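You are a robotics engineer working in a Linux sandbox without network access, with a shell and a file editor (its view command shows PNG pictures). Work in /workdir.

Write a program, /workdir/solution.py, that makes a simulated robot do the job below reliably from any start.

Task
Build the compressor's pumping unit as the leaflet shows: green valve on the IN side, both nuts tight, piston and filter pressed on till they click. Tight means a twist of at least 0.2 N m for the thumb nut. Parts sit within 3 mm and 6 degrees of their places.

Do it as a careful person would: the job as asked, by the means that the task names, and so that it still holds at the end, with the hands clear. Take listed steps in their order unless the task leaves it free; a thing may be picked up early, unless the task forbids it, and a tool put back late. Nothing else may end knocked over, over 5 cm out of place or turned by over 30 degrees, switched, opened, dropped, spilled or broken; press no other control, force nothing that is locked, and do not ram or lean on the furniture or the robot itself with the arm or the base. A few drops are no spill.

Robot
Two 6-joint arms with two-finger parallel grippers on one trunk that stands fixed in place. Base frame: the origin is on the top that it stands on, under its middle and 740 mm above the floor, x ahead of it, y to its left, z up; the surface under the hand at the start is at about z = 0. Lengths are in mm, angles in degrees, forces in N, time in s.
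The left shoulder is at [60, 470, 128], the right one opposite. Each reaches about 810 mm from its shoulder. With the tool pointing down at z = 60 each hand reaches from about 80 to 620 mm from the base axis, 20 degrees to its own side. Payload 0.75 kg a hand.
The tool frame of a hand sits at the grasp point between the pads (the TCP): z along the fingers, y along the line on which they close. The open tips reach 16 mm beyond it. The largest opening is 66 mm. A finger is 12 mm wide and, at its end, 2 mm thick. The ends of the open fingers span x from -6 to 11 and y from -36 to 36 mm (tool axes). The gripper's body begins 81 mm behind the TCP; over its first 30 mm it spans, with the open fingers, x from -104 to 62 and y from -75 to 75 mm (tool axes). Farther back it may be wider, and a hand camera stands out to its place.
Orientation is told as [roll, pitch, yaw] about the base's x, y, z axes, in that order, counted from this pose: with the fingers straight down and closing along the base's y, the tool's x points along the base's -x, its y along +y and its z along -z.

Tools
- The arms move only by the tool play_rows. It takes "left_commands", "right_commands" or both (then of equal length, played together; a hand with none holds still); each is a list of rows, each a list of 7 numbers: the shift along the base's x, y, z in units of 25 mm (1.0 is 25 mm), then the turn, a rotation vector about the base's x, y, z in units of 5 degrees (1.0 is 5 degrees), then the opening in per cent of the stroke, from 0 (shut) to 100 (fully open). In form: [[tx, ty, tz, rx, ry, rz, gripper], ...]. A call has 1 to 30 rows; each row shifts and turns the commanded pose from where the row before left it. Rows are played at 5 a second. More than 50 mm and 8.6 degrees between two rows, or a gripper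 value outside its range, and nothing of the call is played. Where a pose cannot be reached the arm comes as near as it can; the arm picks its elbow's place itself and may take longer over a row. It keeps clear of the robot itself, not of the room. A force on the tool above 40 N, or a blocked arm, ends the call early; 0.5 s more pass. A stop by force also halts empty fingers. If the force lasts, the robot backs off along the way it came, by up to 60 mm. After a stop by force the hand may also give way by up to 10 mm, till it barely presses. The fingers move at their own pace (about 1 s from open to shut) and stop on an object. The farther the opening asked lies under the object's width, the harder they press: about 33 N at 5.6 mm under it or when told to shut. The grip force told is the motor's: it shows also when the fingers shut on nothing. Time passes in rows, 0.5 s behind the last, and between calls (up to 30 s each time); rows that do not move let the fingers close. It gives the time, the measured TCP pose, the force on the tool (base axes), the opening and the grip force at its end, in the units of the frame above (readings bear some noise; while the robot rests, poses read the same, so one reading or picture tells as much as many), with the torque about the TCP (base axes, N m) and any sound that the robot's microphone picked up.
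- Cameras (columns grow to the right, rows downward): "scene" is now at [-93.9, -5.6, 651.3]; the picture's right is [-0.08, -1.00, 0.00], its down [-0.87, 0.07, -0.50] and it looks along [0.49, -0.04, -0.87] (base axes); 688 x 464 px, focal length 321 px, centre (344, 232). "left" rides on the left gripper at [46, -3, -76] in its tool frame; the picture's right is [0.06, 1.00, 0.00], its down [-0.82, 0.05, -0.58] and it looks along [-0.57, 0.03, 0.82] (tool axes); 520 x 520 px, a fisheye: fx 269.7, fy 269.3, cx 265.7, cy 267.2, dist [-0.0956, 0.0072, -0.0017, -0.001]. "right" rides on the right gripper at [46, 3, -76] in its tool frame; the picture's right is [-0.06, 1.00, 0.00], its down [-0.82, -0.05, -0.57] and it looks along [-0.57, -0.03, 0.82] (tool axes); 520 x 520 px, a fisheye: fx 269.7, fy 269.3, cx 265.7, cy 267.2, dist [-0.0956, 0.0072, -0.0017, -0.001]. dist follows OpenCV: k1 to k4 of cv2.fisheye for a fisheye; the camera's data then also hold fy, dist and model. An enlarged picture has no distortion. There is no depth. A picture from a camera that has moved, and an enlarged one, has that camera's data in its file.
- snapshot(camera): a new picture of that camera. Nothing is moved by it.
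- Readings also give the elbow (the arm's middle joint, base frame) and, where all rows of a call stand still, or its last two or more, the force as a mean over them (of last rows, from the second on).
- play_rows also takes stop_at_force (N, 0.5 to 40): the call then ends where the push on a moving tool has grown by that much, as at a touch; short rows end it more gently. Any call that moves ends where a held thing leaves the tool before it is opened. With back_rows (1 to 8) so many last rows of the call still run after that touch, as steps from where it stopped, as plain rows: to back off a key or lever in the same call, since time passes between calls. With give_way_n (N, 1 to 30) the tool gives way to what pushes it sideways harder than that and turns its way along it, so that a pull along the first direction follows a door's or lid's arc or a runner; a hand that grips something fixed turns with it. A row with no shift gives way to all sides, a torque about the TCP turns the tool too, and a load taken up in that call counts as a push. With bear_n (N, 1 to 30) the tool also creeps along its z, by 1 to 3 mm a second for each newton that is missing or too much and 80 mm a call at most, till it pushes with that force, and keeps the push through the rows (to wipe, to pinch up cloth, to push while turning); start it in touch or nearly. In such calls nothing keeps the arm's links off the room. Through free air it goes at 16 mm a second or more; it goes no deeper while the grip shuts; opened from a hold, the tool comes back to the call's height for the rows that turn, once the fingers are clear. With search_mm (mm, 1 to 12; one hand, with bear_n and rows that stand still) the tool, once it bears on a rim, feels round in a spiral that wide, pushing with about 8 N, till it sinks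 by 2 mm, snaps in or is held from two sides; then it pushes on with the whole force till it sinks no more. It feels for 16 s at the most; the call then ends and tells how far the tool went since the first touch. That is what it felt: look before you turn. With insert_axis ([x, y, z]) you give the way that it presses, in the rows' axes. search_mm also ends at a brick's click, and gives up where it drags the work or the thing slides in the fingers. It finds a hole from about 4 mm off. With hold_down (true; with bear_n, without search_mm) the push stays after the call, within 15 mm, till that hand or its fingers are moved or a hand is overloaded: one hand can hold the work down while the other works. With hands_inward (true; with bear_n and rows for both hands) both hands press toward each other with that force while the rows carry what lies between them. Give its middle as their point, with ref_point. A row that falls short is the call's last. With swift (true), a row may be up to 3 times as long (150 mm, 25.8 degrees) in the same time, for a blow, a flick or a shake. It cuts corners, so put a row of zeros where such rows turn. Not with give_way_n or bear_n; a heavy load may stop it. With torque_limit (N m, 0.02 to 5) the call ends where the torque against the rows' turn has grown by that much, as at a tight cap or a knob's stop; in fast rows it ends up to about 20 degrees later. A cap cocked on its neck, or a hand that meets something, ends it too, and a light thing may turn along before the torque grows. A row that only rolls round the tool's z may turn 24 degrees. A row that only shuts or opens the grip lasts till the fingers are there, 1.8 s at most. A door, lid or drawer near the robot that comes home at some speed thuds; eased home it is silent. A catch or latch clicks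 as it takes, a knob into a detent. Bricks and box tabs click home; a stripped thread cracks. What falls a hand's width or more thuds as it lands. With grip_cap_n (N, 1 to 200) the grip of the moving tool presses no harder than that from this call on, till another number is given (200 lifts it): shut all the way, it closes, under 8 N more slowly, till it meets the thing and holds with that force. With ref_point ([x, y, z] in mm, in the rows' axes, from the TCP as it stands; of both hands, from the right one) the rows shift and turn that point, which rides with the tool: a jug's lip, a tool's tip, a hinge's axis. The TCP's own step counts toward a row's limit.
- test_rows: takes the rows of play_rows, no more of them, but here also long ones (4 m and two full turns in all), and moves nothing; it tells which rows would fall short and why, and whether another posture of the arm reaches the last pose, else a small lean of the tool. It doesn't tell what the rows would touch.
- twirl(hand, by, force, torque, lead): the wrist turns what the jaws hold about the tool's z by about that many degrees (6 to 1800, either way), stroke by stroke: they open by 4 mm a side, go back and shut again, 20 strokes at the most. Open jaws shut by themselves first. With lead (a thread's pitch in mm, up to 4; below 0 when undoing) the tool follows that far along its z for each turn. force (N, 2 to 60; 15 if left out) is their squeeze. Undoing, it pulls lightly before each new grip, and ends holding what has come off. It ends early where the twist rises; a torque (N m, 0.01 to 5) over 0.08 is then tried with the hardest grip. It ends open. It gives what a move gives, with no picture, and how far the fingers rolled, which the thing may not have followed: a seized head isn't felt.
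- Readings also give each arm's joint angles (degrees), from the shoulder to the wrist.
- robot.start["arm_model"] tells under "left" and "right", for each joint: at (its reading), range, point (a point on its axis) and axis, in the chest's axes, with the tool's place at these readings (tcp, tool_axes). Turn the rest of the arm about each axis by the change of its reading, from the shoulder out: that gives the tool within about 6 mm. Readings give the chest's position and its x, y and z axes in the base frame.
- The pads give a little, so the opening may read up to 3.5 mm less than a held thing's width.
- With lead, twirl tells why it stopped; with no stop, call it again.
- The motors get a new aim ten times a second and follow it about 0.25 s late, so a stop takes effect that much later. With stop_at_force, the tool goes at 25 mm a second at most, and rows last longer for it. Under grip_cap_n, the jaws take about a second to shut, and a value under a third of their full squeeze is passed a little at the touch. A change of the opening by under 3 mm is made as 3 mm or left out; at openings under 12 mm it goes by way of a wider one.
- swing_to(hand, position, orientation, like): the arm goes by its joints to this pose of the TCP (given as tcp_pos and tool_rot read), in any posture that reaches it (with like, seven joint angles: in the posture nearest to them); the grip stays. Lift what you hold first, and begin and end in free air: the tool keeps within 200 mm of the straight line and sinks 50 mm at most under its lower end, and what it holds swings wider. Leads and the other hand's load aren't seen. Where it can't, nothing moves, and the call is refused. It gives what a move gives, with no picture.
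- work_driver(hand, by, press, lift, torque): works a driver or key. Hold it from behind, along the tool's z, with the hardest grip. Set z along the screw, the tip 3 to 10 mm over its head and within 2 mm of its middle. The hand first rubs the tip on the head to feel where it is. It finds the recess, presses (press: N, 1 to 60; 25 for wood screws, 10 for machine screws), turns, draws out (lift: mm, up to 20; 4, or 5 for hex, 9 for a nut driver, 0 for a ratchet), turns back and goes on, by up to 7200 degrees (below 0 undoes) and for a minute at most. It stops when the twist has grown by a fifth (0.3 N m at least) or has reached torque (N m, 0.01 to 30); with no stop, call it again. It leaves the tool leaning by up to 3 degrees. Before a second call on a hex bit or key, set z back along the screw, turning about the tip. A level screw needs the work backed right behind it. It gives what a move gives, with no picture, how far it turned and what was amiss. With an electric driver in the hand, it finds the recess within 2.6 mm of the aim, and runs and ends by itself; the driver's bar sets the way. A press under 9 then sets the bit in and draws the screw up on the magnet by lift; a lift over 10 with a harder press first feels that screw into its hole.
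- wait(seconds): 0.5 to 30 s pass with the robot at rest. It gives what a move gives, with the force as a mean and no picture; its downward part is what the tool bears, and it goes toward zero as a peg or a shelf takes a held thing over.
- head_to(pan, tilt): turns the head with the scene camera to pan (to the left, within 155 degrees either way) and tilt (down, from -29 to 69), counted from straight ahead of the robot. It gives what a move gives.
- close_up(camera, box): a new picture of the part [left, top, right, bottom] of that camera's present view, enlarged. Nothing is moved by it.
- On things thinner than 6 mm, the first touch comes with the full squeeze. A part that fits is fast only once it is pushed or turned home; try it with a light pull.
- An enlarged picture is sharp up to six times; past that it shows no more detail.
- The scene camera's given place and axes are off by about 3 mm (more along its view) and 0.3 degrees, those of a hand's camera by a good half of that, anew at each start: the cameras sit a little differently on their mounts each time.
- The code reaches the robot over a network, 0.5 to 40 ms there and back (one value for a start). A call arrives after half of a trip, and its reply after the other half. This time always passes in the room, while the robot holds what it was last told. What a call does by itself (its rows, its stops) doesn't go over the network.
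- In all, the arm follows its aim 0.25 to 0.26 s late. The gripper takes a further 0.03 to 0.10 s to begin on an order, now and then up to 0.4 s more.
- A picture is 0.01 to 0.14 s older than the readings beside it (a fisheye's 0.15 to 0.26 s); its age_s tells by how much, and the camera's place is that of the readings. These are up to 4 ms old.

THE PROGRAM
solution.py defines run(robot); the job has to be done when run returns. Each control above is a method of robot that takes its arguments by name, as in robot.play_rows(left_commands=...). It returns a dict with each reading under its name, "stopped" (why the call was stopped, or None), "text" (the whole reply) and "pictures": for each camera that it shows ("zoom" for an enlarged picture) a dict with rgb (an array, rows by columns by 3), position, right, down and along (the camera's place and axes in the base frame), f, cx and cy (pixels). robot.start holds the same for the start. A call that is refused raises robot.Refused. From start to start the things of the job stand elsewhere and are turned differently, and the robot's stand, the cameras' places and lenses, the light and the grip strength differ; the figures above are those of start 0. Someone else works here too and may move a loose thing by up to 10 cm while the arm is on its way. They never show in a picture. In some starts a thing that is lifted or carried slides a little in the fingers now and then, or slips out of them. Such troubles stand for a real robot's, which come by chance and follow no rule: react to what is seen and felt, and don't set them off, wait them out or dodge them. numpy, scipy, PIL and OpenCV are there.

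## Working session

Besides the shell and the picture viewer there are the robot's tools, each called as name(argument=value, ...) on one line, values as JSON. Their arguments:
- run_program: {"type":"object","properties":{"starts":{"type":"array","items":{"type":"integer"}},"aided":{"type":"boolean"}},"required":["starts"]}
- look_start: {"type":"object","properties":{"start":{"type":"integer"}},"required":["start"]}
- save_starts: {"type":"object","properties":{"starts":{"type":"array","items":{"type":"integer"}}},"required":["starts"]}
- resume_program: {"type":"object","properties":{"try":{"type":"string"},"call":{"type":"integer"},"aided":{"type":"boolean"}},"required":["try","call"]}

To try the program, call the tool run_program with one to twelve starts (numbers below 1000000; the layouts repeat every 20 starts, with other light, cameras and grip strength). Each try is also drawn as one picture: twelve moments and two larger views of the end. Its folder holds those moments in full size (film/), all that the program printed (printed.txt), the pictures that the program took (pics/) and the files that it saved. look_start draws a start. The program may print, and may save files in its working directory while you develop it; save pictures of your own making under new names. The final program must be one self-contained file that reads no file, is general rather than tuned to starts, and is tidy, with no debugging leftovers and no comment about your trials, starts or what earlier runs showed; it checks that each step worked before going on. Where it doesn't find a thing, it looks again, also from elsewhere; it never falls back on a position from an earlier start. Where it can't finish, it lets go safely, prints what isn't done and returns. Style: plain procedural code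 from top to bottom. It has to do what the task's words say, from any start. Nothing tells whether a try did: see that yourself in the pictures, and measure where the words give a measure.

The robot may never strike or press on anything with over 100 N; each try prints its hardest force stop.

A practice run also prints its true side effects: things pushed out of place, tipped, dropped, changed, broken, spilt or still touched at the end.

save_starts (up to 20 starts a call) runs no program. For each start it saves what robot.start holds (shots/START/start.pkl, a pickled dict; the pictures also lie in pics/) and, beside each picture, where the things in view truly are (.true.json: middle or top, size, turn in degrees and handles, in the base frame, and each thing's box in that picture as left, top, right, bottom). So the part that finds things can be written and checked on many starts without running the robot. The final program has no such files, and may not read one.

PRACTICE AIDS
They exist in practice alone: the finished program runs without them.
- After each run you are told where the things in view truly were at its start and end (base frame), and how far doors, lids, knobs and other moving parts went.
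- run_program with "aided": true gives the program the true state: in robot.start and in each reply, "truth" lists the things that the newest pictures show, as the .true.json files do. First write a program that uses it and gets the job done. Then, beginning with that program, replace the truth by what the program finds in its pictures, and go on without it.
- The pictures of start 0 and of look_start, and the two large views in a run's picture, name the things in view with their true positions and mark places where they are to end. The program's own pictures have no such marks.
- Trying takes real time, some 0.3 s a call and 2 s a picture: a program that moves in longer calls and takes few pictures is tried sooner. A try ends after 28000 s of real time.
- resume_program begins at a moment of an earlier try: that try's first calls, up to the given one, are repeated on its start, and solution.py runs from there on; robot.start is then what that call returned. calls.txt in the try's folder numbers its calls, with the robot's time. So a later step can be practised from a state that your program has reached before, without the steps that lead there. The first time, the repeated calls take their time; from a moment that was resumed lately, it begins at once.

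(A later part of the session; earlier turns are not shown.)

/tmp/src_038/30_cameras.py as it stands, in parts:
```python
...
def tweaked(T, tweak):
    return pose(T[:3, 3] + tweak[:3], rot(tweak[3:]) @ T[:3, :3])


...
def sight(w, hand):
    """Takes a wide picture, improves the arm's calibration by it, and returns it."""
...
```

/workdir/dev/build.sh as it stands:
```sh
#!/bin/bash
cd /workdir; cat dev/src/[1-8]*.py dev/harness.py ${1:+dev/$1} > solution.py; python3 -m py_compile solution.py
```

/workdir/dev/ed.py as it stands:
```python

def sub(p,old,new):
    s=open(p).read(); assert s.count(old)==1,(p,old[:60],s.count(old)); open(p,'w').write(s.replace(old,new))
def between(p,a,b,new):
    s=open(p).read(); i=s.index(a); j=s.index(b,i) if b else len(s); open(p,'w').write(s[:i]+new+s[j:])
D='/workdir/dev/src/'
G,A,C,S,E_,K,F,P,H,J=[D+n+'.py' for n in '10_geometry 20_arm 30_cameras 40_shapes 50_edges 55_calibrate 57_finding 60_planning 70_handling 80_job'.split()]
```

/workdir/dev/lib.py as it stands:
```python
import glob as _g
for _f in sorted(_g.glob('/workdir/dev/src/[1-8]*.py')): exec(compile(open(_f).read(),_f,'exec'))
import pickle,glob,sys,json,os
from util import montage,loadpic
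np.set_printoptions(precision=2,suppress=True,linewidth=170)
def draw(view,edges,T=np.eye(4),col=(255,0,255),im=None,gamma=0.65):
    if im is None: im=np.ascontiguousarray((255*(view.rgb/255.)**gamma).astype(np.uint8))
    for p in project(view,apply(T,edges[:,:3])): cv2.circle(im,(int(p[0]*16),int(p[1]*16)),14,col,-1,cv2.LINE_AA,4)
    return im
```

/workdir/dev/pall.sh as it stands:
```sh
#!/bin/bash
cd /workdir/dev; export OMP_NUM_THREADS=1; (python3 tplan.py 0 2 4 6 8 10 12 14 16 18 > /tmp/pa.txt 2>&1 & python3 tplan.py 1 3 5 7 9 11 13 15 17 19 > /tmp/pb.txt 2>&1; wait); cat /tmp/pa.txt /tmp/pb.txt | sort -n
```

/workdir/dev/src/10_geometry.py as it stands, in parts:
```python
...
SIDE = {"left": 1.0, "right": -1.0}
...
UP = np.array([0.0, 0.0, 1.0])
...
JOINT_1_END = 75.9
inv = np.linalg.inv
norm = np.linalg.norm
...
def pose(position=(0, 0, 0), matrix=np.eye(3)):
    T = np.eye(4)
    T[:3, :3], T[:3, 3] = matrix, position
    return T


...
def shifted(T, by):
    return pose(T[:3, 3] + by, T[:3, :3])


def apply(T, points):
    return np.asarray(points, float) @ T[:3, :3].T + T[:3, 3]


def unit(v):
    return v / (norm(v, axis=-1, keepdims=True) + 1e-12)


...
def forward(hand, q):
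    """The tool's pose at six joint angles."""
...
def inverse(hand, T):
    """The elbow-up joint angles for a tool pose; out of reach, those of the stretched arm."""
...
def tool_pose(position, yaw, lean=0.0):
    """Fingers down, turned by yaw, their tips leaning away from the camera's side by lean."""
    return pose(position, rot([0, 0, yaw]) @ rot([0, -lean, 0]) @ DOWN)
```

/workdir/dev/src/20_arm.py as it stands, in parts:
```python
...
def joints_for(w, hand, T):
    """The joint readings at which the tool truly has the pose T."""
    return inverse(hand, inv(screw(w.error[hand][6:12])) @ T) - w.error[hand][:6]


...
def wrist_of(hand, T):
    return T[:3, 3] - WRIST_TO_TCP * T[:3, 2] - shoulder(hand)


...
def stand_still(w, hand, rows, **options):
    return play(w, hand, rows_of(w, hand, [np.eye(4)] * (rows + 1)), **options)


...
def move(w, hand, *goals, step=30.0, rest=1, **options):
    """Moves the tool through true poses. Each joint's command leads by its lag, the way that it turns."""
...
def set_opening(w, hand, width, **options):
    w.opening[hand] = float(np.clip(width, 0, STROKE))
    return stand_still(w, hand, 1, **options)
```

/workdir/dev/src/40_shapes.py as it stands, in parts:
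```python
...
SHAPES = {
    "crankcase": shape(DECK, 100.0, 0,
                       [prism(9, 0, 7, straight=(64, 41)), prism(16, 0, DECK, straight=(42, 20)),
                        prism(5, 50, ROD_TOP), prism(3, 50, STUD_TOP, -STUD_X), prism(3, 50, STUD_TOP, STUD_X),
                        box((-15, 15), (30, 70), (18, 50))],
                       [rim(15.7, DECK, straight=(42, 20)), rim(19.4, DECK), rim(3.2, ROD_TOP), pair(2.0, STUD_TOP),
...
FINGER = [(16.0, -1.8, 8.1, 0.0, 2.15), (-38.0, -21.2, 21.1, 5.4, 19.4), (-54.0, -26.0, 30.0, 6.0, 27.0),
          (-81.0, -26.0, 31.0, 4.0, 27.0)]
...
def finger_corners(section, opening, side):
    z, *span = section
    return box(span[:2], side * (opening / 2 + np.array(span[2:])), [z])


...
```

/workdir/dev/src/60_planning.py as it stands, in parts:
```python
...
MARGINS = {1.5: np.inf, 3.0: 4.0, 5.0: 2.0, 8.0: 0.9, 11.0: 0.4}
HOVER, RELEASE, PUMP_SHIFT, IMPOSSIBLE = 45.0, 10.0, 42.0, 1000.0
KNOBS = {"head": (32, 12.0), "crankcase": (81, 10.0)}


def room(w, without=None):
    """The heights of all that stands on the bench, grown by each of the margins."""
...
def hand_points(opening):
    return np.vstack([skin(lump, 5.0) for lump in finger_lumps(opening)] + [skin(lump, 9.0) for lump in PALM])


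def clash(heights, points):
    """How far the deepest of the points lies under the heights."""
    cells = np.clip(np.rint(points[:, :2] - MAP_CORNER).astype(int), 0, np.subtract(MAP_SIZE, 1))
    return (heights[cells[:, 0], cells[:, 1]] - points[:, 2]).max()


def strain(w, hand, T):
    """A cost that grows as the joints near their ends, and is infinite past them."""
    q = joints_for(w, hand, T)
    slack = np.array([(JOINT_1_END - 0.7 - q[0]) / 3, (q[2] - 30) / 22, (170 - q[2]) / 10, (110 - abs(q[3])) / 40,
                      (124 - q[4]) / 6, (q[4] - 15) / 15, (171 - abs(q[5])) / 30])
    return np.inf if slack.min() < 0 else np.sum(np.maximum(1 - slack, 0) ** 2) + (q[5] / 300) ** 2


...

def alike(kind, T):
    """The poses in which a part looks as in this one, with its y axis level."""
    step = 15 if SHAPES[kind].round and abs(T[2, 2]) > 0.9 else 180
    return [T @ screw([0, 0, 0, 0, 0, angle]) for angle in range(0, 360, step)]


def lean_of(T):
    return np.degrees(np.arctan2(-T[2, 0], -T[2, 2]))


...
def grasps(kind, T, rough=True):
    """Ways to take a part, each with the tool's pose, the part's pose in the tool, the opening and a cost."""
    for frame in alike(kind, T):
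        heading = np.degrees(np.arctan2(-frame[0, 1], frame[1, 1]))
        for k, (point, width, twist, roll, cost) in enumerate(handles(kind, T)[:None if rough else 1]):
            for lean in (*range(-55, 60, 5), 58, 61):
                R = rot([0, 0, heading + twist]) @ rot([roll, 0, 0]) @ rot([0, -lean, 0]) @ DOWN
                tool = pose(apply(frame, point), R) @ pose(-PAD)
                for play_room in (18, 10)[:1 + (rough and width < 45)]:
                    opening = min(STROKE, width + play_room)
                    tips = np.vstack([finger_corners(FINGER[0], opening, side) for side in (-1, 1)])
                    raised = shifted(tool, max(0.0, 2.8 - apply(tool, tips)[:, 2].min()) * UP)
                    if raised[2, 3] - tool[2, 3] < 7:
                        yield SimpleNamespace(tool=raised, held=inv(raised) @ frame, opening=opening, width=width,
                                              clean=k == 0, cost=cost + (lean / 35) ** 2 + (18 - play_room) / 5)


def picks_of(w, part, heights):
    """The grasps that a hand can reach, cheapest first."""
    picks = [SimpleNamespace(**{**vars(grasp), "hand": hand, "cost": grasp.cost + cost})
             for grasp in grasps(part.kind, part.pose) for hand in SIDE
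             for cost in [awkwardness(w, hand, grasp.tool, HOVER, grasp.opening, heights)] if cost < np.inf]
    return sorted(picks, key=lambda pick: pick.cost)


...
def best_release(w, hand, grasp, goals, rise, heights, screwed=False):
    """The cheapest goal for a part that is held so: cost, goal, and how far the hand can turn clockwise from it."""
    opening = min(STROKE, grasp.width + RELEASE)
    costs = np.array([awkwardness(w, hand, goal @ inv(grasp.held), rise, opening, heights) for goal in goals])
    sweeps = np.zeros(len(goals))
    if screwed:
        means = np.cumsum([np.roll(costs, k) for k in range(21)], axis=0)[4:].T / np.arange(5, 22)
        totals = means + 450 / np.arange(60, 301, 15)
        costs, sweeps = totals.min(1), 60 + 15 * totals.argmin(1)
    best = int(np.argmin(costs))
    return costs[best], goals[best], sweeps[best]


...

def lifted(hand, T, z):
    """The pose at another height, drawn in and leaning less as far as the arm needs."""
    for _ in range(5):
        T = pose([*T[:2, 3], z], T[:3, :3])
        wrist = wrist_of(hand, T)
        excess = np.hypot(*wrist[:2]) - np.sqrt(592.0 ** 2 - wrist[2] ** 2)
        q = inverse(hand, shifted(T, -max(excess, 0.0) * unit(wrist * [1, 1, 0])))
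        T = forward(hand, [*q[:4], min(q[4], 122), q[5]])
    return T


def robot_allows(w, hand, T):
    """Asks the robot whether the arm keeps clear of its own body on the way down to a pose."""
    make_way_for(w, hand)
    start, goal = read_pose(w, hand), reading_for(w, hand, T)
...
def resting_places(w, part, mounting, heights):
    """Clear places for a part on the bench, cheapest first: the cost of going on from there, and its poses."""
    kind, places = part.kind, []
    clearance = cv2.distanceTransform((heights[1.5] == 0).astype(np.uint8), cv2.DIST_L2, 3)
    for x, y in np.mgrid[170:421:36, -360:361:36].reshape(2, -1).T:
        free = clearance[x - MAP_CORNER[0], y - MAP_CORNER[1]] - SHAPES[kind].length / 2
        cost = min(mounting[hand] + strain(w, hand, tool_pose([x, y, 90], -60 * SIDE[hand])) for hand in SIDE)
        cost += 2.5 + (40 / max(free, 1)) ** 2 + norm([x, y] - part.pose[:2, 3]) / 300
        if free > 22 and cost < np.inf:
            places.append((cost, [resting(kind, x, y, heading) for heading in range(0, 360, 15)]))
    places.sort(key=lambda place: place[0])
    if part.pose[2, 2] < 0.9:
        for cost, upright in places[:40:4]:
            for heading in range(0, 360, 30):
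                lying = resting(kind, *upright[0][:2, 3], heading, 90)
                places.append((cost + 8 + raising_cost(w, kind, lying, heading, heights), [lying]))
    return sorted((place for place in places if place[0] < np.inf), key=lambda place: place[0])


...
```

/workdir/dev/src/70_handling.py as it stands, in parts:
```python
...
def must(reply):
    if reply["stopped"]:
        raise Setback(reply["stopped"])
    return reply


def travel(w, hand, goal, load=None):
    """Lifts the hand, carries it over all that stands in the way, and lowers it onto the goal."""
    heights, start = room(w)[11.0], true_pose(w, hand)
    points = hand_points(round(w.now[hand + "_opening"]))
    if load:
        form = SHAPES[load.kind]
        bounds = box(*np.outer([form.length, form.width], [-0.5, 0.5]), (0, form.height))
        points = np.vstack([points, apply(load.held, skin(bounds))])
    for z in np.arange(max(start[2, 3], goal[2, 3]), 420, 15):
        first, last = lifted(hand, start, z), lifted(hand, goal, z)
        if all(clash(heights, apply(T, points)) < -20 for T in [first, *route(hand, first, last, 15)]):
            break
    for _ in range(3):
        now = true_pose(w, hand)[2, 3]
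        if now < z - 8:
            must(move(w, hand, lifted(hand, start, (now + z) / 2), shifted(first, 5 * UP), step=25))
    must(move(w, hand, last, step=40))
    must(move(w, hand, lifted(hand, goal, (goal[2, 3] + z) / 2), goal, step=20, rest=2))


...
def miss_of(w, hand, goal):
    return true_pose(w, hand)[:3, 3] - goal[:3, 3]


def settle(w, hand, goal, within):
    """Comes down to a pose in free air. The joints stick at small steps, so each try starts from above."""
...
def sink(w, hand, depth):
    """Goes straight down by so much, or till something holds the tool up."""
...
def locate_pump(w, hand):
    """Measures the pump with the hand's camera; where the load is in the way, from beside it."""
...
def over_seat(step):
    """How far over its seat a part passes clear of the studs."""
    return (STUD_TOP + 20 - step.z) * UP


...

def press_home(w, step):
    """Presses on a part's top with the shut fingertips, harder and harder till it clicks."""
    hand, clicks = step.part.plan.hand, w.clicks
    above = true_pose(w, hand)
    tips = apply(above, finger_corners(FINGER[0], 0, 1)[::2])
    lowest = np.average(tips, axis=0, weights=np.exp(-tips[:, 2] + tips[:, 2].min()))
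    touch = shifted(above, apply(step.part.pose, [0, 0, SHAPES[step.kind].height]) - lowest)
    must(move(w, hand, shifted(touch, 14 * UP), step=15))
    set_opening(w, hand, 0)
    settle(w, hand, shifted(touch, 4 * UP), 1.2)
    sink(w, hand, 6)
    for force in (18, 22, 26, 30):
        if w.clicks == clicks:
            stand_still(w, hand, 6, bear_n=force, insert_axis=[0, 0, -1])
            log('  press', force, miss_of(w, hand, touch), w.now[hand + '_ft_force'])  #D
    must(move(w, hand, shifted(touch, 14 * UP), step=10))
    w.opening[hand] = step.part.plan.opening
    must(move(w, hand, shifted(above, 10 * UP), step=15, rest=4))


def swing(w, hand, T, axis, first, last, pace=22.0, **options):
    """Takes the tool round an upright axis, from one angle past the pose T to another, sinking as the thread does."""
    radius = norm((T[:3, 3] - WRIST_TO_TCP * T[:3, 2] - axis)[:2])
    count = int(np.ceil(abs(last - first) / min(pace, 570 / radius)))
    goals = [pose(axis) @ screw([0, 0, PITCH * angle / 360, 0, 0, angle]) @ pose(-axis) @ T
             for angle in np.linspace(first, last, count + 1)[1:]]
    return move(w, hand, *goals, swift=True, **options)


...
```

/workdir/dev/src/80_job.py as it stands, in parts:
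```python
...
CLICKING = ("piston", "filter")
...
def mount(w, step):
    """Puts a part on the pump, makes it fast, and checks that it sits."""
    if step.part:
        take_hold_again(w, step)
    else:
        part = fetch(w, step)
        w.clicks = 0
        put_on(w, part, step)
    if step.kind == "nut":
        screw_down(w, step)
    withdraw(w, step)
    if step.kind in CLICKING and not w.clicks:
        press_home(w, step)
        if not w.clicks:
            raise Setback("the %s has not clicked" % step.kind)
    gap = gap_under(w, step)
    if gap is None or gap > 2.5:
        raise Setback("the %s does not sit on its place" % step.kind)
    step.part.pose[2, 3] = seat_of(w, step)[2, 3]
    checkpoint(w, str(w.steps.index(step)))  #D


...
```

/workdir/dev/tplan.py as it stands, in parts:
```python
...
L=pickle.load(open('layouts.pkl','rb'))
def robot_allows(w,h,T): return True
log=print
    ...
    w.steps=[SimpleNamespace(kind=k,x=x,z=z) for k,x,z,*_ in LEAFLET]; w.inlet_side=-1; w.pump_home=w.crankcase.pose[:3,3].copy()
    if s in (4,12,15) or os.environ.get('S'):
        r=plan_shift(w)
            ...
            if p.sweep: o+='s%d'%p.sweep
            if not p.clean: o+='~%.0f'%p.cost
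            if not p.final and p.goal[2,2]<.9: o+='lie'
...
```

```bash
cd /workdir; cat > /tmp/e.py <<'EOF'
exec(open('/workdir/dev/ed.py').read())
sub(A,'''        if reply["stopped"]:
            break
''','''        if reply["stopped"]:
            w.turning[hand] *= "the force on the tool" not in reply["stopped"]
            break
''')
between(P,'def strain','def alike','''def strain(w, hand, T, load=0.0):
    """A cost that grows as the joints near their ends, and is infinite past them. A loaded arm should stretch less."""
    q = joints_for(w, hand, T)
    slack = np.array([(JOINT_1_END - 0.7 - q[0]) / 3, (q[2] - 30) / (22 + 1.3 * load), (170 - q[2]) / 10,
                      (110 - abs(q[3])) / 40, (124 - q[4]) / 6, (q[4] - 15) / 15, (171 - abs(q[5])) / 30])
    if slack.min() < 0:
        return np.inf
    return np.maximum(1 - slack, 0) ** 2 @ [1, 2.5 + 2 * load, 1, 1, 1, 1, 1] + (q[5] / 300) ** 2


def awkwardness(w, hand, T, rise, opening, heights, load=0.0):
    """The cost of bringing the open hand straight down to a pose. Poses that have met a setback cost more."""
    cost = strain(w, hand, T, load)
    cost = cost if cost == np.inf else max(cost, strain(w, hand, shifted(T, rise * UP), load))
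    if cost < np.inf:
        points = apply(T, hand_points(opening))
        cost += next((fine for margin, fine in MARGINS.items() if clash(heights[margin], points) > 0), 0.0)
        cost += sum(1.5 for P in w.setbacks if norm((P - T)[:2, 3]) < 25 and norm((P - T)[:3, :3]) < 0.5)
    return cost


''')
sub(P,'KNOBS = {"head": (32, 12.0), "crankcase": (81, 10.0)}\n','KNOBS = {"head": (32, 12.0), "crankcase": (81, 10.0)}  # height and width\nLOADS = {"finned cylinder": 6.0, "valve plate": 3.0, "head": 3.0}  # N\n')
sub(P,'''                                              clean=k == 0, cost=cost + (lean / 35) ** 2 + (18 - play_room) / 5)''','''                                              load=LOADS.get(kind, 0.0), clean=k == 0,
                                              cost=cost + (lean / 35) ** 2 + (18 - play_room) / 5)''')
sub(P,'''             for cost in [awkwardness(w, hand, grasp.tool, HOVER, grasp.opening, heights)] if cost < np.inf]''','''             for cost in [awkwardness(w, hand, grasp.tool, HOVER, grasp.opening, heights, grasp.load)] if cost < np.inf]''')
sub(P,'''awkwardness(w, hand, goal @ inv(grasp.held), rise, opening, heights) for goal in goals])''','''awkwardness(w, hand, goal @ inv(grasp.held), rise, opening, heights, grasp.load)
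                      for goal in goals])''')
sub(P,'''        cost = min(mounting[hand] + strain(w, hand, tool_pose([x, y, 90], -60 * SIDE[hand])) for hand in SIDE)''','''        cost = min(mounting[hand] + strain(w, hand, tool_pose([x, y, 90], -60 * SIDE[hand]), LOADS.get(kind, 0.0))
                   for hand in SIDE)''')
between(P,'def lifted','def robot_allows','''def lifted(hand, T, z):
    """The pose at another height. Rather than stretch the arm far, the tool leans outward and is drawn in."""
    reach = np.clip(norm(wrist_of(hand, T)), 565, 592)
    for lean in (15, 0, 0, 0, 0):
        T = pose([*T[:2, 3], z], T[:3, :3])
        wrist = wrist_of(hand, T)
        excess, outward = max(np.hypot(*wrist[:2]) - np.sqrt(reach ** 2 - wrist[2] ** 2), 0), unit(wrist * [1, 1, 0])
        tweak = np.r_[-excess * outward * (not lean), np.cross(outward, UP) * min(excess / 3.5, lean)]
        q = inverse(hand, tweaked(T, tweak))
        T = forward(hand, [*q[:4], min(q[4], 122), q[5]])
    return T


''')
sub(P,'''def robot_allows''','''def pressing_pose(w, part):
    """Where the shut fingertips best bear on the top of a part."""
    heights, ways = room(w, part), []
    for yaw in range(0, 360, 15):
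        for lean in range(-30, 31, 5):
            T = tool_pose([0, 0, 0], yaw, lean)
            tips = apply(T, finger_corners(FINGER[0], 0, 1)[::2])
            lowest = np.average(tips, axis=0, weights=np.exp(tips[:, 2].min() - tips[:, 2]))
            T = shifted(T, apply(part.pose, [0, 0, SHAPES[part.kind].height]) - lowest)
            ways.append((awkwardness(w, part.plan.hand, T, 20, 0, heights) + (lean / 15) ** 2, T))
    return min(ways, key=lambda way: way[0])[1]


def robot_allows''')
sub(H,'''            must(move(w, hand, lifted(hand, start, (now + z) / 2), shifted(first, 5 * UP), step=25))
    must(move(w, hand, last, step=40))
    must(move(w, hand, lifted(hand, goal, (goal[2, 3] + z) / 2), goal, step=20, rest=2))
''','''            must(move(w, hand, *(lifted(hand, start, h) for h in np.arange(z + 5, now + 10, -22)[::-1]), step=35))
    must(move(w, hand, last, step=40))
    must(move(w, hand, *(lifted(hand, goal, h) for h in np.arange(goal[2, 3] + 18, z, 18)[::-1]), goal, rest=2))
''')
between(H,'def press_home','def swing','''def press_home(w, step):
    """Presses on a part's top with the shut fingertips, harder and harder till it clicks."""
    hand, touch = step.part.plan.hand, inv(w.crankcase.pose) @ pressing_pose(w, step.part)
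    above = shifted(w.crankcase.pose @ touch, over_seat(step) - 10 * UP)
    travel(w, hand, above)
    sight(w, hand)
    locate_pump(w, hand)
    touch = w.crankcase.pose @ touch
    set_opening(w, hand, 0)
    settle(w, hand, shifted(touch, 4 * UP), 1.2)
    sink(w, hand, 6)
    for force in (18, 22, 26, 30):
        if not w.clicks:
            stand_still(w, hand, 6, bear_n=force, insert_axis=[0, 0, -1])
            log('  press', force, miss_of(w, hand, touch), w.now[hand + '_ft_force'], 'lean %.0f' % lean_of(touch))  #D
    must(move(w, hand, above, step=15))
    set_opening(w, hand, step.part.plan.opening)


''')
sub(J,'''    if gap is None or gap > 2.5:''','''    if gap is None or gap > (6.5 if step.kind in CLICKING else 2.5):''')
EOF
python3 /tmp/e.py; dev/build.sh; grep -n "def tweaked" -A2 dev/src/*.py | head -3; sed -i 's/if s in (4,12,15) or/if s in (4,) or/' dev/tplan.py; sed -i "s/if not p.clean: o+='~%.0f'%p.cost/if not p.clean: o+='~%.0f'%p.cost\n            qq=min(inverse(p.hand,shifted(p.tool,45*UP))[2],inverse(p.hand,shifted(p.goal@inv(p.held),(182-z if p.final else 45)*UP))[2])\n            if qq<(50 if k=='finned cylinder' else 42): o+='!q%d'%qq/" dev/tplan.py; timeout 570 dev/pall.sh | grep -v shift
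```

```text
dev/src/30_cameras.py:163:def tweaked(T, tweak):
dev/src/30_cameras.py-164-    return pose(T[:3, 3] + tweak[:3], rot(tweak[3:]) @ T[:3, :3])
dev/src/30_cameras.py-165-
```

```bash
cat /tmp/pa.txt /tmp/pb.txt | grep -v "^ *shift" | sort -n; pgrep -f tplan
```

```text
 clear valve plate [278. 180.]
0 [320  30] gre:R-15/-15!q37 red:R-10/-10!q39 nut:R10/10s150!q36 fil:L15/15~1lie>L-35/55>L5/5 52s
1 [270  80] red:R-15/-15!q36 nut:R15/15s105!q36 59s
2 [270  80] red:R-15/-15!q36 nut:R15/15s105!q36 57s
3 [270  80] red:R-15/-15!q36 59s
4 [162  30] spa:R58/58!>R-10/-10 nut:R-15/-15s120!q38 262s
5 [220 -20] fil:R40/-50~3>R0/0 30s
6 [220 -20]  49s
7 [270 -20] nut:R0/0s300!q35 fil:R-40/60!~8>R5/5 27s
8 [320  30] gre:R-15/-15!q37 nut:L15/15s285!q36 nut:R10/10s150!q36 37s
9 [220 -70] hea:R0/0~2>R0/0 31s
10 [ 220 -120] fil:R5/5!~7lie>R-40/50>R0/0 33s
11 [320  30] gre:R-15/-15!q37 nut:R10/10s150!q36 35s
12 [170 -20] fin:L-45/-45!~4>L25/25 nut:NONE[ 72 -37] 32s
13 [270  30] gre:R-10/-10!q40 nut:R20/20s105!q33 nut:R15/15s210!q40 fil:R-30/60>R10/10!q41 44s
14 [320  30] gre:L10/10!q41 red:R-10/-10!q39 spa:R20/20!q40 nut:L25/25s240!q40 nut:R10/10s150!q36 41s
15 [220  30] val:L35/35!~8>L0/0 nut:NONE[114  37] 30s
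17 [270  80] gre:L-10/-10!q39 47s
19 [170 -20] fin:L-45/-45!~5>L25/25 hea:R-35/-35~3>R10/10 nut:R-10/-10s120!q33 36s
```

run_program(starts=[44,49,50,58,51,54,57,60,66])

```text
start 44: the program ran to its end; ended at 1399 s after 907 calls; force stops 1, the hardest at 40 N; side effects: none; picture: runs/045_start44/film.png
truly, at the start (base frame, mm): cylinder liner middle [201.0, 357.0, 25.0], turned 50.0 degrees; finned cylinder middle [162.0, 238.0, 23.0], turned -25.0 degrees; valve plate middle [259.0, 74.0, 5.0], turned -157.0 degrees; inlet valve middle [114.0, -220.0, 10.0], turned -148.0 degrees; outlet valve middle [157.0, 137.0, 10.0], turned -38.0 degrees; cylinder head middle [240.0, -163.0, 18.0], turned 26.0 degrees; black spacer middle [22.0, 123.0, 4.0], turned -8.0 degrees; black spacer middle [-49.0, -198.0, 4.0], turned -2.0 degrees; piston middle [39.0, 286.0, 14.0], turned 106.0 degrees; thumb nut middle [236.0, -69.0, 7.0], turned 157.0 degrees; thumb nut middle [420.0, -219.0, 7.0], turned -144.0 degrees; intake filter middle [128.0, -274.0, 15.0], turned -156.0 degrees; leaflet middle [452.0, 52.0, 133.0], turned -96.0 degrees; pump crankcase middle [130.0, 30.0, 81.0], turned -90.0 degrees
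truly, at the end (base frame, mm): finned cylinder middle [153.0, 30.0, 89.0], turned 84.0 degrees; valve plate middle [154.0, 29.0, 117.0], turned -96.0 degrees; cylinder head middle [154.0, 30.0, 140.0], turned 84.0 degrees; thumb nut middle [157.0, 63.0, 160.0], turned 116.0 degrees; thumb nut middle [149.0, -4.0, 160.0], turned -50.0 degrees; intake filter middle [154.0, 30.0, 168.0], turned 54.0 degrees; regulator bonnet middle [205.0, 670.0, 32.0], turned -90.0 degrees; pressure gauge middle [90.0, 673.0, 43.0], turned -90.0 degrees; wooden stand middle [90.0, 725.0, 11.0], turned -90.0 degrees; valve plunger middle [180.0, 800.0, 25.0], turned -90.0 degrees
Trouble with the piston: stopped in row 1 (left hand): the force on the tool passed its limit at 40 N (th
Trouble with the liner: the liner is not where it was

start 49: the program ran to its end; ended at 1166 s after 725 calls; force stops 1, the hardest at 40 N; side effects: none; picture: runs/045_start49/film.png
truly, at the start (base frame, mm): cylinder liner middle [191.0, 205.0, 25.0], turned -37.0 degrees; finned cylinder middle [290.0, 317.0, 23.0], turned 162.0 degrees; valve plate middle [335.0, 82.0, 5.0], turned 78.0 degrees; inlet valve middle [317.0, -127.0, 10.0], turned 49.0 degrees; outlet valve middle [379.0, -138.0, 10.0], turned -26.0 degrees; cylinder head middle [197.0, -460.0, 18.0], turned -85.0 degrees; black spacer middle [482.0, -245.0, 4.0], turned 31.0 degrees; black spacer middle [271.0, -169.0, 4.0], turned 152.0 degrees; piston middle [157.0, -190.0, 14.0], turned -142.0 degrees; thumb nut middle [95.0, -124.0, 7.0], turned -12.0 degrees; thumb nut middle [321.0, -440.0, 7.0], turned 83.0 degrees; intake filter middle [238.0, -214.0, 15.0], turned 0.0 degrees; pump crankcase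 middle [230.0, -70.0, 81.0], turned -90.0 degrees; leaflet middle [521.0, 15.0, 133.0], turned -92.0 degrees
truly, at the end (base frame, mm): cylinder liner middle [216.0, -43.0, 87.0], turned -56.0 degrees; finned cylinder middle [216.0, -43.0, 89.0], turned 90.0 degrees; valve plate middle [216.0, -43.0, 117.0], turned 90.0 degrees; outlet valve middle [216.0, -55.0, 126.0], turned -101.0 degrees; cylinder head middle [216.0, -44.0, 140.0], turned 90.0 degrees; black spacer middle [217.0, -77.0, 150.0], turned 179.0 degrees; thumb nut middle [216.0, -77.0, 160.0], turned 119.0 degrees; thumb nut middle [216.0, -9.0, 160.0], turned -74.0 degrees; intake filter middle [216.0, -44.0, 168.0], turned -13.0 degrees; pressure gauge middle [190.0, 573.0, 43.0], turned -90.0 degrees; regulator bonnet middle [305.0, 570.0, 32.0], turned -90.0 degrees; wooden stand middle [190.0, 625.0, 11.0], turned -90.0 degrees; blue coupler middle [190.0, 677.0, 34.0], turned -90.0 degrees; valve plunger middle [280.0, 700.0, 25.0], turned -90.0 degrees
Trouble with the finned cylinder: the hand cannot get to its place
Trouble with the finned cylinder: stopped in row 4 (left hand): the force on the tool passed its limit at 40 N (th

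start 50: the program ran to its end; ended at 420 s after 290 calls; force stops 0; side effects: none; picture: runs/045_start50/film.png
truly, at the start (base frame, mm): cylinder liner middle [256.0, 205.0, 25.0], turned -145.0 degrees; finned cylinder middle [319.0, 16.0, 23.0], turned -163.0 degrees; valve plate middle [172.0, 132.0, 5.0], turned -1.0 degrees; inlet valve middle [394.0, -170.0, 10.0], turned -18.0 degrees; outlet valve middle [301.0, -344.0, 10.0], turned -114.0 degrees; cylinder head middle [428.0, -409.0, 18.0], turned -176.0 degrees; black spacer middle [205.0, -461.0, 4.0], turned 4.0 degrees; black spacer middle [408.0, -12.0, 4.0], turned -22.0 degrees; piston middle [44.0, 187.0, 14.0], turned 105.0 degrees; thumb nut middle [173.0, -391.0, 7.0], turned -83.0 degrees; thumb nut middle [304.0, -404.0, 7.0], turned 107.0 degrees; intake filter middle [112.0, -70.0, 15.0], turned -50.0 degrees; regulator bonnet middle [305.0, 520.0, 32.0], turned -90.0 degrees; pressure gauge middle [190.0, 523.0, 43.0], turned -90.0 degrees; blue coupler middle [190.0, 627.0, 34.0], turned -90.0 degrees; wooden stand middle [190.0, 575.0, 11.0], turned -90.0 degrees
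truly, at the end (base frame, mm): cylinder liner middle [256.0, 205.0, 25.0], turned -145.0 degrees; finned cylinder middle [319.0, 16.0, 23.0], turned -163.0 degrees; valve plate middle [172.0, 132.0, 5.0], turned -1.0 degrees; inlet valve middle [394.0, -170.0, 10.0], turned -18.0 degrees; outlet valve middle [301.0, -344.0, 10.0], turned -114.0 degrees; cylinder head middle [428.0, -409.0, 18.0], turned -176.0 degrees; black spacer middle [205.0, -461.0, 4.0], turned 4.0 degrees; black spacer middle [408.0, -12.0, 4.0], turned -22.0 degrees; piston middle [223.0, -129.0, 87.0], turned -169.0 degrees; thumb nut middle [173.0, -391.0, 7.0], turned -83.0 degrees; thumb nut middle [304.0, -404.0, 7.0], turned 107.0 degrees; intake filter middle [112.0, -70.0, 15.0], turned -50.0 degrees; pressure gauge middle [190.0, 523.0, 43.0], turned -90.0 degrees; regulator bonnet middle [305.0, 520.0, 32.0], turned -90.0 degrees; blue coupler middle [190.0, 627.0, 34.0], turned -90.0 degrees; wooden stand middle [190.0, 575.0, 11.0], turned -90.0 degrees
Trouble with the piston: the pump is not where it was
Trouble with the piston: the pump is not where it was
Trouble with the piston: the pump is not where it was
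Trouble with the piston: the pump is not where it was
Trouble with the piston: the pump is not where it was
Trouble with the piston: the pump is not where it was
Trouble with the piston: the pump is not where it was
Trouble with the piston: the pump is not where it was
Not done: piston, liner, finned cylinder, valve plate, green valve, red valve, head, spacer, spacer, nut, nut, filter

start 58: the program ran to its end; ended at 351 s after 216 calls; force stops 16, the hardest at 40 N; side effects: pump barrel is still touched; pump barrel does not stay where it was left; picture: runs/045_start58/film.png
truly, at the start (base frame, mm): cylinder liner middle [84.0, 37.0, 25.0], turned -87.0 degrees; finned cylinder middle [93.0, 185.0, 23.0], turned 96.0 degrees; valve plate middle [231.0, 248.0, 5.0], turned 70.0 degrees; inlet valve middle [254.0, 0.0, 10.0], turned -16.0 degrees; outlet valve middle [339.0, -258.0, 10.0], turned 56.0 degrees; cylinder head middle [236.0, -521.0, 18.0], turned -145.0 degrees; black spacer middle [391.0, -375.0, 4.0], turned -178.0 degrees; black spacer middle [259.0, -430.0, 4.0], turned 147.0 degrees; piston middle [338.0, 2.0, 14.0], turned 85.0 degrees; thumb nut middle [313.0, -301.0, 7.0], turned 90.0 degrees; thumb nut middle [351.0, -167.0, 7.0], turned -18.0 degrees; intake filter middle [175.0, -390.0, 15.0], turned -47.0 degrees; regulator bonnet middle [305.0, 520.0, 32.0], turned -90.0 degrees; pressure gauge middle [190.0, 523.0, 43.0], turned -90.0 degrees; valve plunger middle [280.0, 650.0, 25.0], turned -90.0 degrees; blue coupler middle [190.0, 627.0, 34.0], turned -90.0 degrees
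truly, at the end (base frame, mm): cylinder liner middle [220.0, -120.0, 87.0], turned 36.0 degrees; finned cylinder middle [262.0, 60.0, 39.0], turned 85.0 degrees; valve plate middle [231.0, 248.0, 5.0], turned 70.0 degrees; inlet valve middle [254.0, 0.0, 10.0], turned -16.0 degrees; cylinder head middle [236.0, -521.0, 18.0], turned -145.0 degrees; black spacer middle [259.0, -430.0, 4.0], turned 147.0 degrees; piston middle [220.0, -120.0, 86.0], turned 118.0 degrees; thumb nut middle [313.0, -301.0, 7.0], turned 90.0 degrees; thumb nut middle [351.0, -167.0, 7.0], turned -18.0 degrees; intake filter middle [175.0, -390.0, 15.0], turned -47.0 degrees; pump crankcase middle [230.0, -120.0, 81.0], turned -90.0 degrees; pressure gauge middle [190.0, 523.0, 43.0], turned -90.0 degrees; regulator bonnet middle [305.0, 520.0, 32.0], turned -90.0 degrees; blue coupler middle [190.0, 627.0, 34.0], turned -90.0 degrees; wooden stand middle [190.0, 575.0, 11.0], turned -90.0 degrees; valve plunger middle [280.0, 650.0, 25.0], turned -90.0 degrees
Trouble with the piston: the piston is not where it was
Trouble with the finned cylinder: stopped in row 6 (right hand): the force on the tool passed its limit at 40 N (t
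Trouble with the finned cylinder: stopped in row 4 (right hand): the force on the tool passed its limit at 40 N (t
Trouble with the finned cylinder: stopped in row 4 (right hand): the force on the tool passed its limit at 40 N (t
Trouble with the finned cylinder: stopped in row 2 (right hand): the force on the tool passed its limit at 40 N (t
Trouble with the finned cylinder: stopped in row 2 (right hand): the force on the tool passed its limit at 40 N (t
Trouble with the finned cylinder: stopped in row 4 (right hand): the force on the tool passed its limit at 40 N (t
Trouble with the finned cylinder: stopped in row 3 (right hand): the force on the tool passed its limit at 40 N (t
Trouble with the finned cylinder: stopped in row 3 (right hand): the force on the tool passed its limit at 40 N (t
Trouble with the finned cylinder: stopped in row 2 (right hand): the force on the tool passed its limit at 40 N (t
Trouble with the finned cylinder: stopped in row 3 (right hand): the force on the tool passed its limit at 40 N (t
Trouble with the finned cylinder: stopped in row 2 (right hand): the force on the tool passed its limit at 40 N (t
Trouble with the finned cylinder: stopped in row 2 (right hand): the force on the tool passed its limit at 40 N (t
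Trouble with the finned cylinder: stopped in row 2 (right hand): the force on the tool passed its limit at 40 N (t
Trouble with the finned cylinder: stopped in row 1 (right hand): the force on the tool passed its limit at 40 N (t
Trouble with the finned cylinder: stopped in row 2 (right hand): the force on the tool passed its limit at 40 N (t
Trouble with the finned cylinder: stopped in row 3 (right hand): the force on the tool passed its limit at 40 N (t
Not done: finned cylinder, valve plate, green valve, red valve, head, spacer, spacer, nut, nut, filter

start 51: the program ran to its end; ended at 212 s after 124 calls; force stops 16, the hardest at 40 N; side effects: pump barrel is still touched; pump barrel does not stay where it was left; picture: runs/045_start51/film.png
truly, at the start (base frame, mm): cylinder liner middle [142.0, 114.0, 25.0], turned -6.0 degrees; finned cylinder middle [464.0, 52.0, 23.0], turned 95.0 degrees; valve plate middle [425.0, 331.0, 5.0], turned 81.0 degrees; inlet valve middle [337.0, -331.0, 10.0], turned -173.0 degrees; outlet valve middle [354.0, 197.0, 10.0], turned 37.0 degrees; cylinder head middle [146.0, -101.0, 18.0], turned -177.0 degrees; black spacer middle [458.0, 154.0, 4.0], turned 8.0 degrees; black spacer middle [362.0, -142.0, 4.0], turned -73.0 degrees; piston middle [309.0, 320.0, 14.0], turned 167.0 degrees; thumb nut middle [247.0, -207.0, 7.0], turned 170.0 degrees; thumb nut middle [388.0, -244.0, 7.0], turned -6.0 degrees; intake filter middle [268.0, -93.0, 15.0], turned 163.0 degrees; pump crankcase middle [330.0, 30.0, 81.0], turned -90.0 degrees; leaflet middle [666.0, 52.0, 133.0], turned -89.0 degrees
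truly, at the end (base frame, mm): cylinder liner middle [320.0, 30.0, 87.0], turned 39.0 degrees; finned cylinder middle [453.0, 64.0, 76.0], turned 94.0 degrees; valve plate middle [425.0, 331.0, 5.0], turned 81.0 degrees; inlet valve middle [337.0, -331.0, 10.0], turned -173.0 degrees; outlet valve middle [354.0, 197.0, 10.0], turned 37.0 degrees; cylinder head middle [146.0, -101.0, 18.0], turned -177.0 degrees; black spacer middle [458.0, 154.0, 4.0], turned 8.0 degrees; black spacer middle [362.0, -142.0, 4.0], turned -73.0 degrees; piston middle [320.0, 30.0, 86.0], turned 121.0 degrees; thumb nut middle [247.0, -207.0, 7.0], turned 170.0 degrees; thumb nut middle [388.0, -244.0, 7.0], turned -6.0 degrees; intake filter middle [268.0, -93.0, 15.0], turned 163.0 degrees; pump crankcase middle [330.0, 30.0, 81.0], turned -90.0 degrees; leaflet middle [666.0, 52.0, 133.0], turned -89.0 degrees
Trouble with the finned cylinder: stopped in row 6 (left hand): the force on the tool passed its limit at 40 N (th
Trouble with the finned cylinder: stopped in row 4 (left hand): the force on the tool passed its limit at 40 N (th
Trouble with the finned cylinder: stopped in row 5 (left hand): the force on the tool passed its limit at 40 N (th
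Trouble with the finned cylinder: stopped in row 5 (left hand): the force on the tool passed its limit at 40 N (th
Trouble with the finned cylinder: stopped in row 4 (left hand): the force on the tool passed its limit at 40 N (th
Trouble with the finned cylinder: stopped in row 4 (left hand): the force on the tool passed its limit at 40 N (th
Trouble with the finned cylinder: stopped in row 4 (left hand): the force on the tool passed its limit at 40 N (th
Trouble with the finned cylinder: stopped in row 4 (left hand): the force on the tool passed its limit at 40 N (th
Trouble with the finned cylinder: stopped in row 4 (left hand): the force on the tool passed its limit at 40 N (th
Trouble with the finned cylinder: stopped in row 4 (left hand): the force on the tool passed its limit at 40 N (th
Trouble with the finned cylinder: stopped in row 4 (left hand): the force on the tool passed its limit at 40 N (th
Trouble with the finned cylinder: stopped in row 4 (left hand): the force on the tool passed its limit at 40 N (th
Trouble with the finned cylinder: stopped in row 5 (left hand): the force on the tool passed its limit at 40 N (th
Trouble with the finned cylinder: stopped in row 5 (left hand): the force on the tool passed its limit at 40 N (th
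Trouble with the finned cylinder: stopped in row 4 (left hand): the force on the tool passed its limit at 40 N (th
Trouble with the finned cylinder: stopped in row 4 (left hand): the force on the tool passed its limit at 40 N (th
Not done: finned cylinder, valve plate, green valve, red valve, head, spacer, spacer, nut, nut, filter

start 54: the program ran to its end; ended at 1410 s after 883 calls; force stops 0; side effects: none; picture: runs/045_start54/film.png
truly, at the start (base frame, mm): cylinder liner middle [471.0, 250.0, 25.0], turned 35.0 degrees; finned cylinder middle [356.0, 258.0, 23.0], turned -150.0 degrees; valve plate middle [456.0, 130.0, 5.0], turned -79.0 degrees; inlet valve middle [480.0, 39.0, 10.0], turned -82.0 degrees; outlet valve middle [293.0, -167.0, 10.0], turned -102.0 degrees; cylinder head middle [399.0, -288.0, 18.0], turned 164.0 degrees; black spacer middle [133.0, -261.0, 4.0], turned -141.0 degrees; black spacer middle [210.0, -160.0, 4.0], turned 36.0 degrees; piston middle [255.0, 155.0, 14.0], turned 67.0 degrees; thumb nut middle [488.0, -33.0, 7.0], turned 127.0 degrees; thumb nut middle [295.0, -249.0, 7.0], turned -123.0 degrees; intake filter middle [460.0, -108.0, 15.0], turned 101.0 degrees; pump crankcase middle [330.0, 30.0, 81.0], turned -90.0 degrees; leaflet middle [648.0, -26.0, 133.0], turned -86.0 degrees
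truly, at the end (base frame, mm): finned cylinder middle [308.0, 22.0, 89.0], turned 85.0 degrees; valve plate middle [308.0, 21.0, 117.0], turned -94.0 degrees; cylinder head middle [308.0, 21.0, 140.0], turned 85.0 degrees; black spacer middle [306.0, -12.0, 150.0], turned -160.0 degrees; thumb nut middle [311.0, 55.0, 160.0], turned -158.0 degrees; thumb nut middle [305.0, -12.0, 160.0], turned -55.0 degrees; intake filter middle [308.0, 21.0, 168.0], turned -4.0 degrees; pressure gauge middle [290.0, 673.0, 43.0], turned -90.0 degrees; regulator bonnet middle [405.0, 670.0, 32.0], turned -90.0 degrees; wooden stand middle [290.0, 725.0, 11.0], turned -90.0 degrees; blue coupler middle [290.0, 777.0, 34.0], turned -90.0 degrees; valve plunger middle [380.0, 800.0, 25.0], turned -90.0 degrees
Trouble with the piston: the piston is not where it was
Trouble with the green valve: the green valve does not go on
Trouble with the nut: stopped in row 7 (left hand): the held thing left the tool; the commanded pose i

start 57: the program ran to its end; ended at 1194 s after 777 calls; force stops 0; side effects: none; picture: runs/045_start57/film.png
truly, at the start (base frame, mm): cylinder liner middle [117.0, 104.0, 25.0], turned 48.0 degrees; finned cylinder middle [266.0, 470.0, 23.0], turned 118.0 degrees; valve plate middle [258.0, 303.0, 5.0], turned -86.0 degrees; inlet valve middle [460.0, 16.0, 10.0], turned -37.0 degrees; outlet valve middle [395.0, 187.0, 10.0], turned -126.0 degrees; cylinder head middle [147.0, -122.0, 18.0], turned 23.0 degrees; black spacer middle [387.0, 29.0, 4.0], turned 58.0 degrees; black spacer middle [427.0, -89.0, 4.0], turned 132.0 degrees; piston middle [362.0, 471.0, 14.0], turned 20.0 degrees; thumb nut middle [138.0, -259.0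, 7.0], turned -49.0 degrees; thumb nut middle [157.0, 10.0, 7.0], turned 5.0 degrees; intake filter middle [361.0, -65.0, 15.0], turned -20.0 degrees; pump crankcase middle [280.0, 80.0, 81.0], turned -90.0 degrees; leaflet middle [601.0, 153.0, 133.0], turned -88.0 degrees
truly, at the end (base frame, mm): finned cylinder middle [267.0, 78.0, 89.0], turned 88.0 degrees; valve plate middle [267.0, 77.0, 117.0], turned -92.0 degrees; cylinder head middle [267.0, 79.0, 140.0], turned -92.0 degrees; thumb nut middle [266.0, 44.0, 160.0], turned -30.0 degrees; thumb nut middle [269.0, 112.0, 160.0], turned 101.0 degrees; intake filter middle [267.0, 79.0, 168.0], turned -78.0 degrees; regulator bonnet middle [355.0, 720.0, 32.0], turned -90.0 degrees; wooden stand middle [240.0, 775.0, 11.0], turned -90.0 degrees
Trouble with the piston: the piston is not where it was

start 60: the program ran to its end; ended at 1189 s after 809 calls; force stops 0; side effects: none; picture: runs/045_start60/film.png
truly, at the start (base frame, mm): cylinder liner middle [447.0, 167.0, 25.0], turned 58.0 degrees; finned cylinder middle [386.0, 326.0, 23.0], turned 18.0 degrees; valve plate middle [451.0, -27.0, 5.0], turned -94.0 degrees; inlet valve middle [116.0, -75.0, 10.0], turned 42.0 degrees; outlet valve middle [219.0, -205.0, 10.0], turned -43.0 degrees; cylinder head middle [205.0, -332.0, 18.0], turned -13.0 degrees; black spacer middle [298.0, -91.0, 4.0], turned -96.0 degrees; black spacer middle [463.0, -229.0, 4.0], turned -155.0 degrees; piston middle [268.0, 235.0, 14.0], turned 77.0 degrees; thumb nut middle [272.0, -201.0, 7.0], turned 159.0 degrees; thumb nut middle [211.0, -28.0, 7.0], turned -103.0 degrees; intake filter middle [203.0, -82.0, 15.0], turned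 -14.0 degrees; pump crankcase middle [330.0, 30.0, 81.0], turned -90.0 degrees; leaflet middle [626.0, 60.0, 133.0], turned -97.0 degrees
truly, at the end (base frame, mm): finned cylinder middle [313.0, 23.0, 89.0], turned -91.0 degrees; valve plate middle [313.0, 23.0, 117.0], turned -91.0 degrees; cylinder head middle [313.0, 23.0, 140.0], turned -91.0 degrees; black spacer middle [312.0, -11.0, 150.0], turned -65.0 degrees; thumb nut middle [313.0, -11.0, 160.0], turned -133.0 degrees; thumb nut middle [314.0, 57.0, 160.0], turned 99.0 degrees; intake filter middle [313.0, 23.0, 168.0], turned 19.0 degrees; pressure gauge middle [290.0, 673.0, 43.0], turned -90.0 degrees; regulator bonnet middle [405.0, 670.0, 32.0], turned -90.0 degrees; wooden stand middle [290.0, 725.0, 11.0], turned -90.0 degrees; blue coupler middle [290.0, 777.0, 34.0], turned -90.0 degrees; valve plunger middle [380.0, 800.0, 25.0], turned -90.0 degrees
Trouble with the red valve: the red valve is not where it was
Trouble with the spacer: the spacer does not go on

start 66: the program ran to its end; ended at 1039 s after 687 calls; force stops 0; side effects: none; picture: runs/045_start66/film.png
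truly, at the start (base frame, mm): cylinder liner middle [308.0, 386.0, 25.0], turned -10.0 degrees; finned cylinder middle [330.0, 199.0, 23.0], turned -54.0 degrees; valve plate middle [85.0, 236.0, 5.0], turned -8.0 degrees; inlet valve middle [270.0, -282.0, 10.0], turned 117.0 degrees; outlet valve middle [372.0, -167.0, 10.0], turned -100.0 degrees; cylinder head middle [477.0, -306.0, 18.0], turned 90.0 degrees; black spacer middle [172.0, -308.0, 4.0], turned 168.0 degrees; black spacer middle [308.0, -121.0, 4.0], turned 63.0 degrees; piston middle [261.0, 100.0, 14.0], turned 158.0 degrees; thumb nut middle [328.0, -329.0, 7.0], turned -132.0 degrees; thumb nut middle [323.0, -188.0, 7.0], turned -88.0 degrees; intake filter middle [352.0, -78.0, 15.0], turned 2.0 degrees; pump crankcase middle [230.0, -20.0, 81.0], turned -90.0 degrees; leaflet middle [520.0, -11.0, 133.0], turned -95.0 degrees
truly, at the end (base frame, mm): finned cylinder middle [220.0, -18.0, 89.0], turned -90.0 degrees; valve plate middle [219.0, -19.0, 117.0], turned 89.0 degrees; cylinder head middle [220.0, -20.0, 140.0], turned -90.0 degrees; piston middle [220.0, -19.0, 86.0], turned 143.0 degrees; thumb nut middle [220.0, -53.0, 160.0], turned 31.0 degrees; thumb nut middle [220.0, 15.0, 160.0], turned 72.0 degrees; intake filter middle [220.0, -20.0, 168.0], turned 93.0 degrees; pressure gauge middle [190.0, 623.0, 43.0], turned -90.0 degrees; regulator bonnet middle [305.0, 620.0, 32.0], turned -90.0 degrees; wooden stand middle [190.0, 675.0, 11.0], turned -90.0 degrees; blue coupler middle [190.0, 727.0, 34.0], turned -90.0 degrees; valve plunger middle [280.0, 750.0, 25.0], turned -90.0 degrees
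Trouble with the finned cylinder: the finned cylinder is not where it was
```

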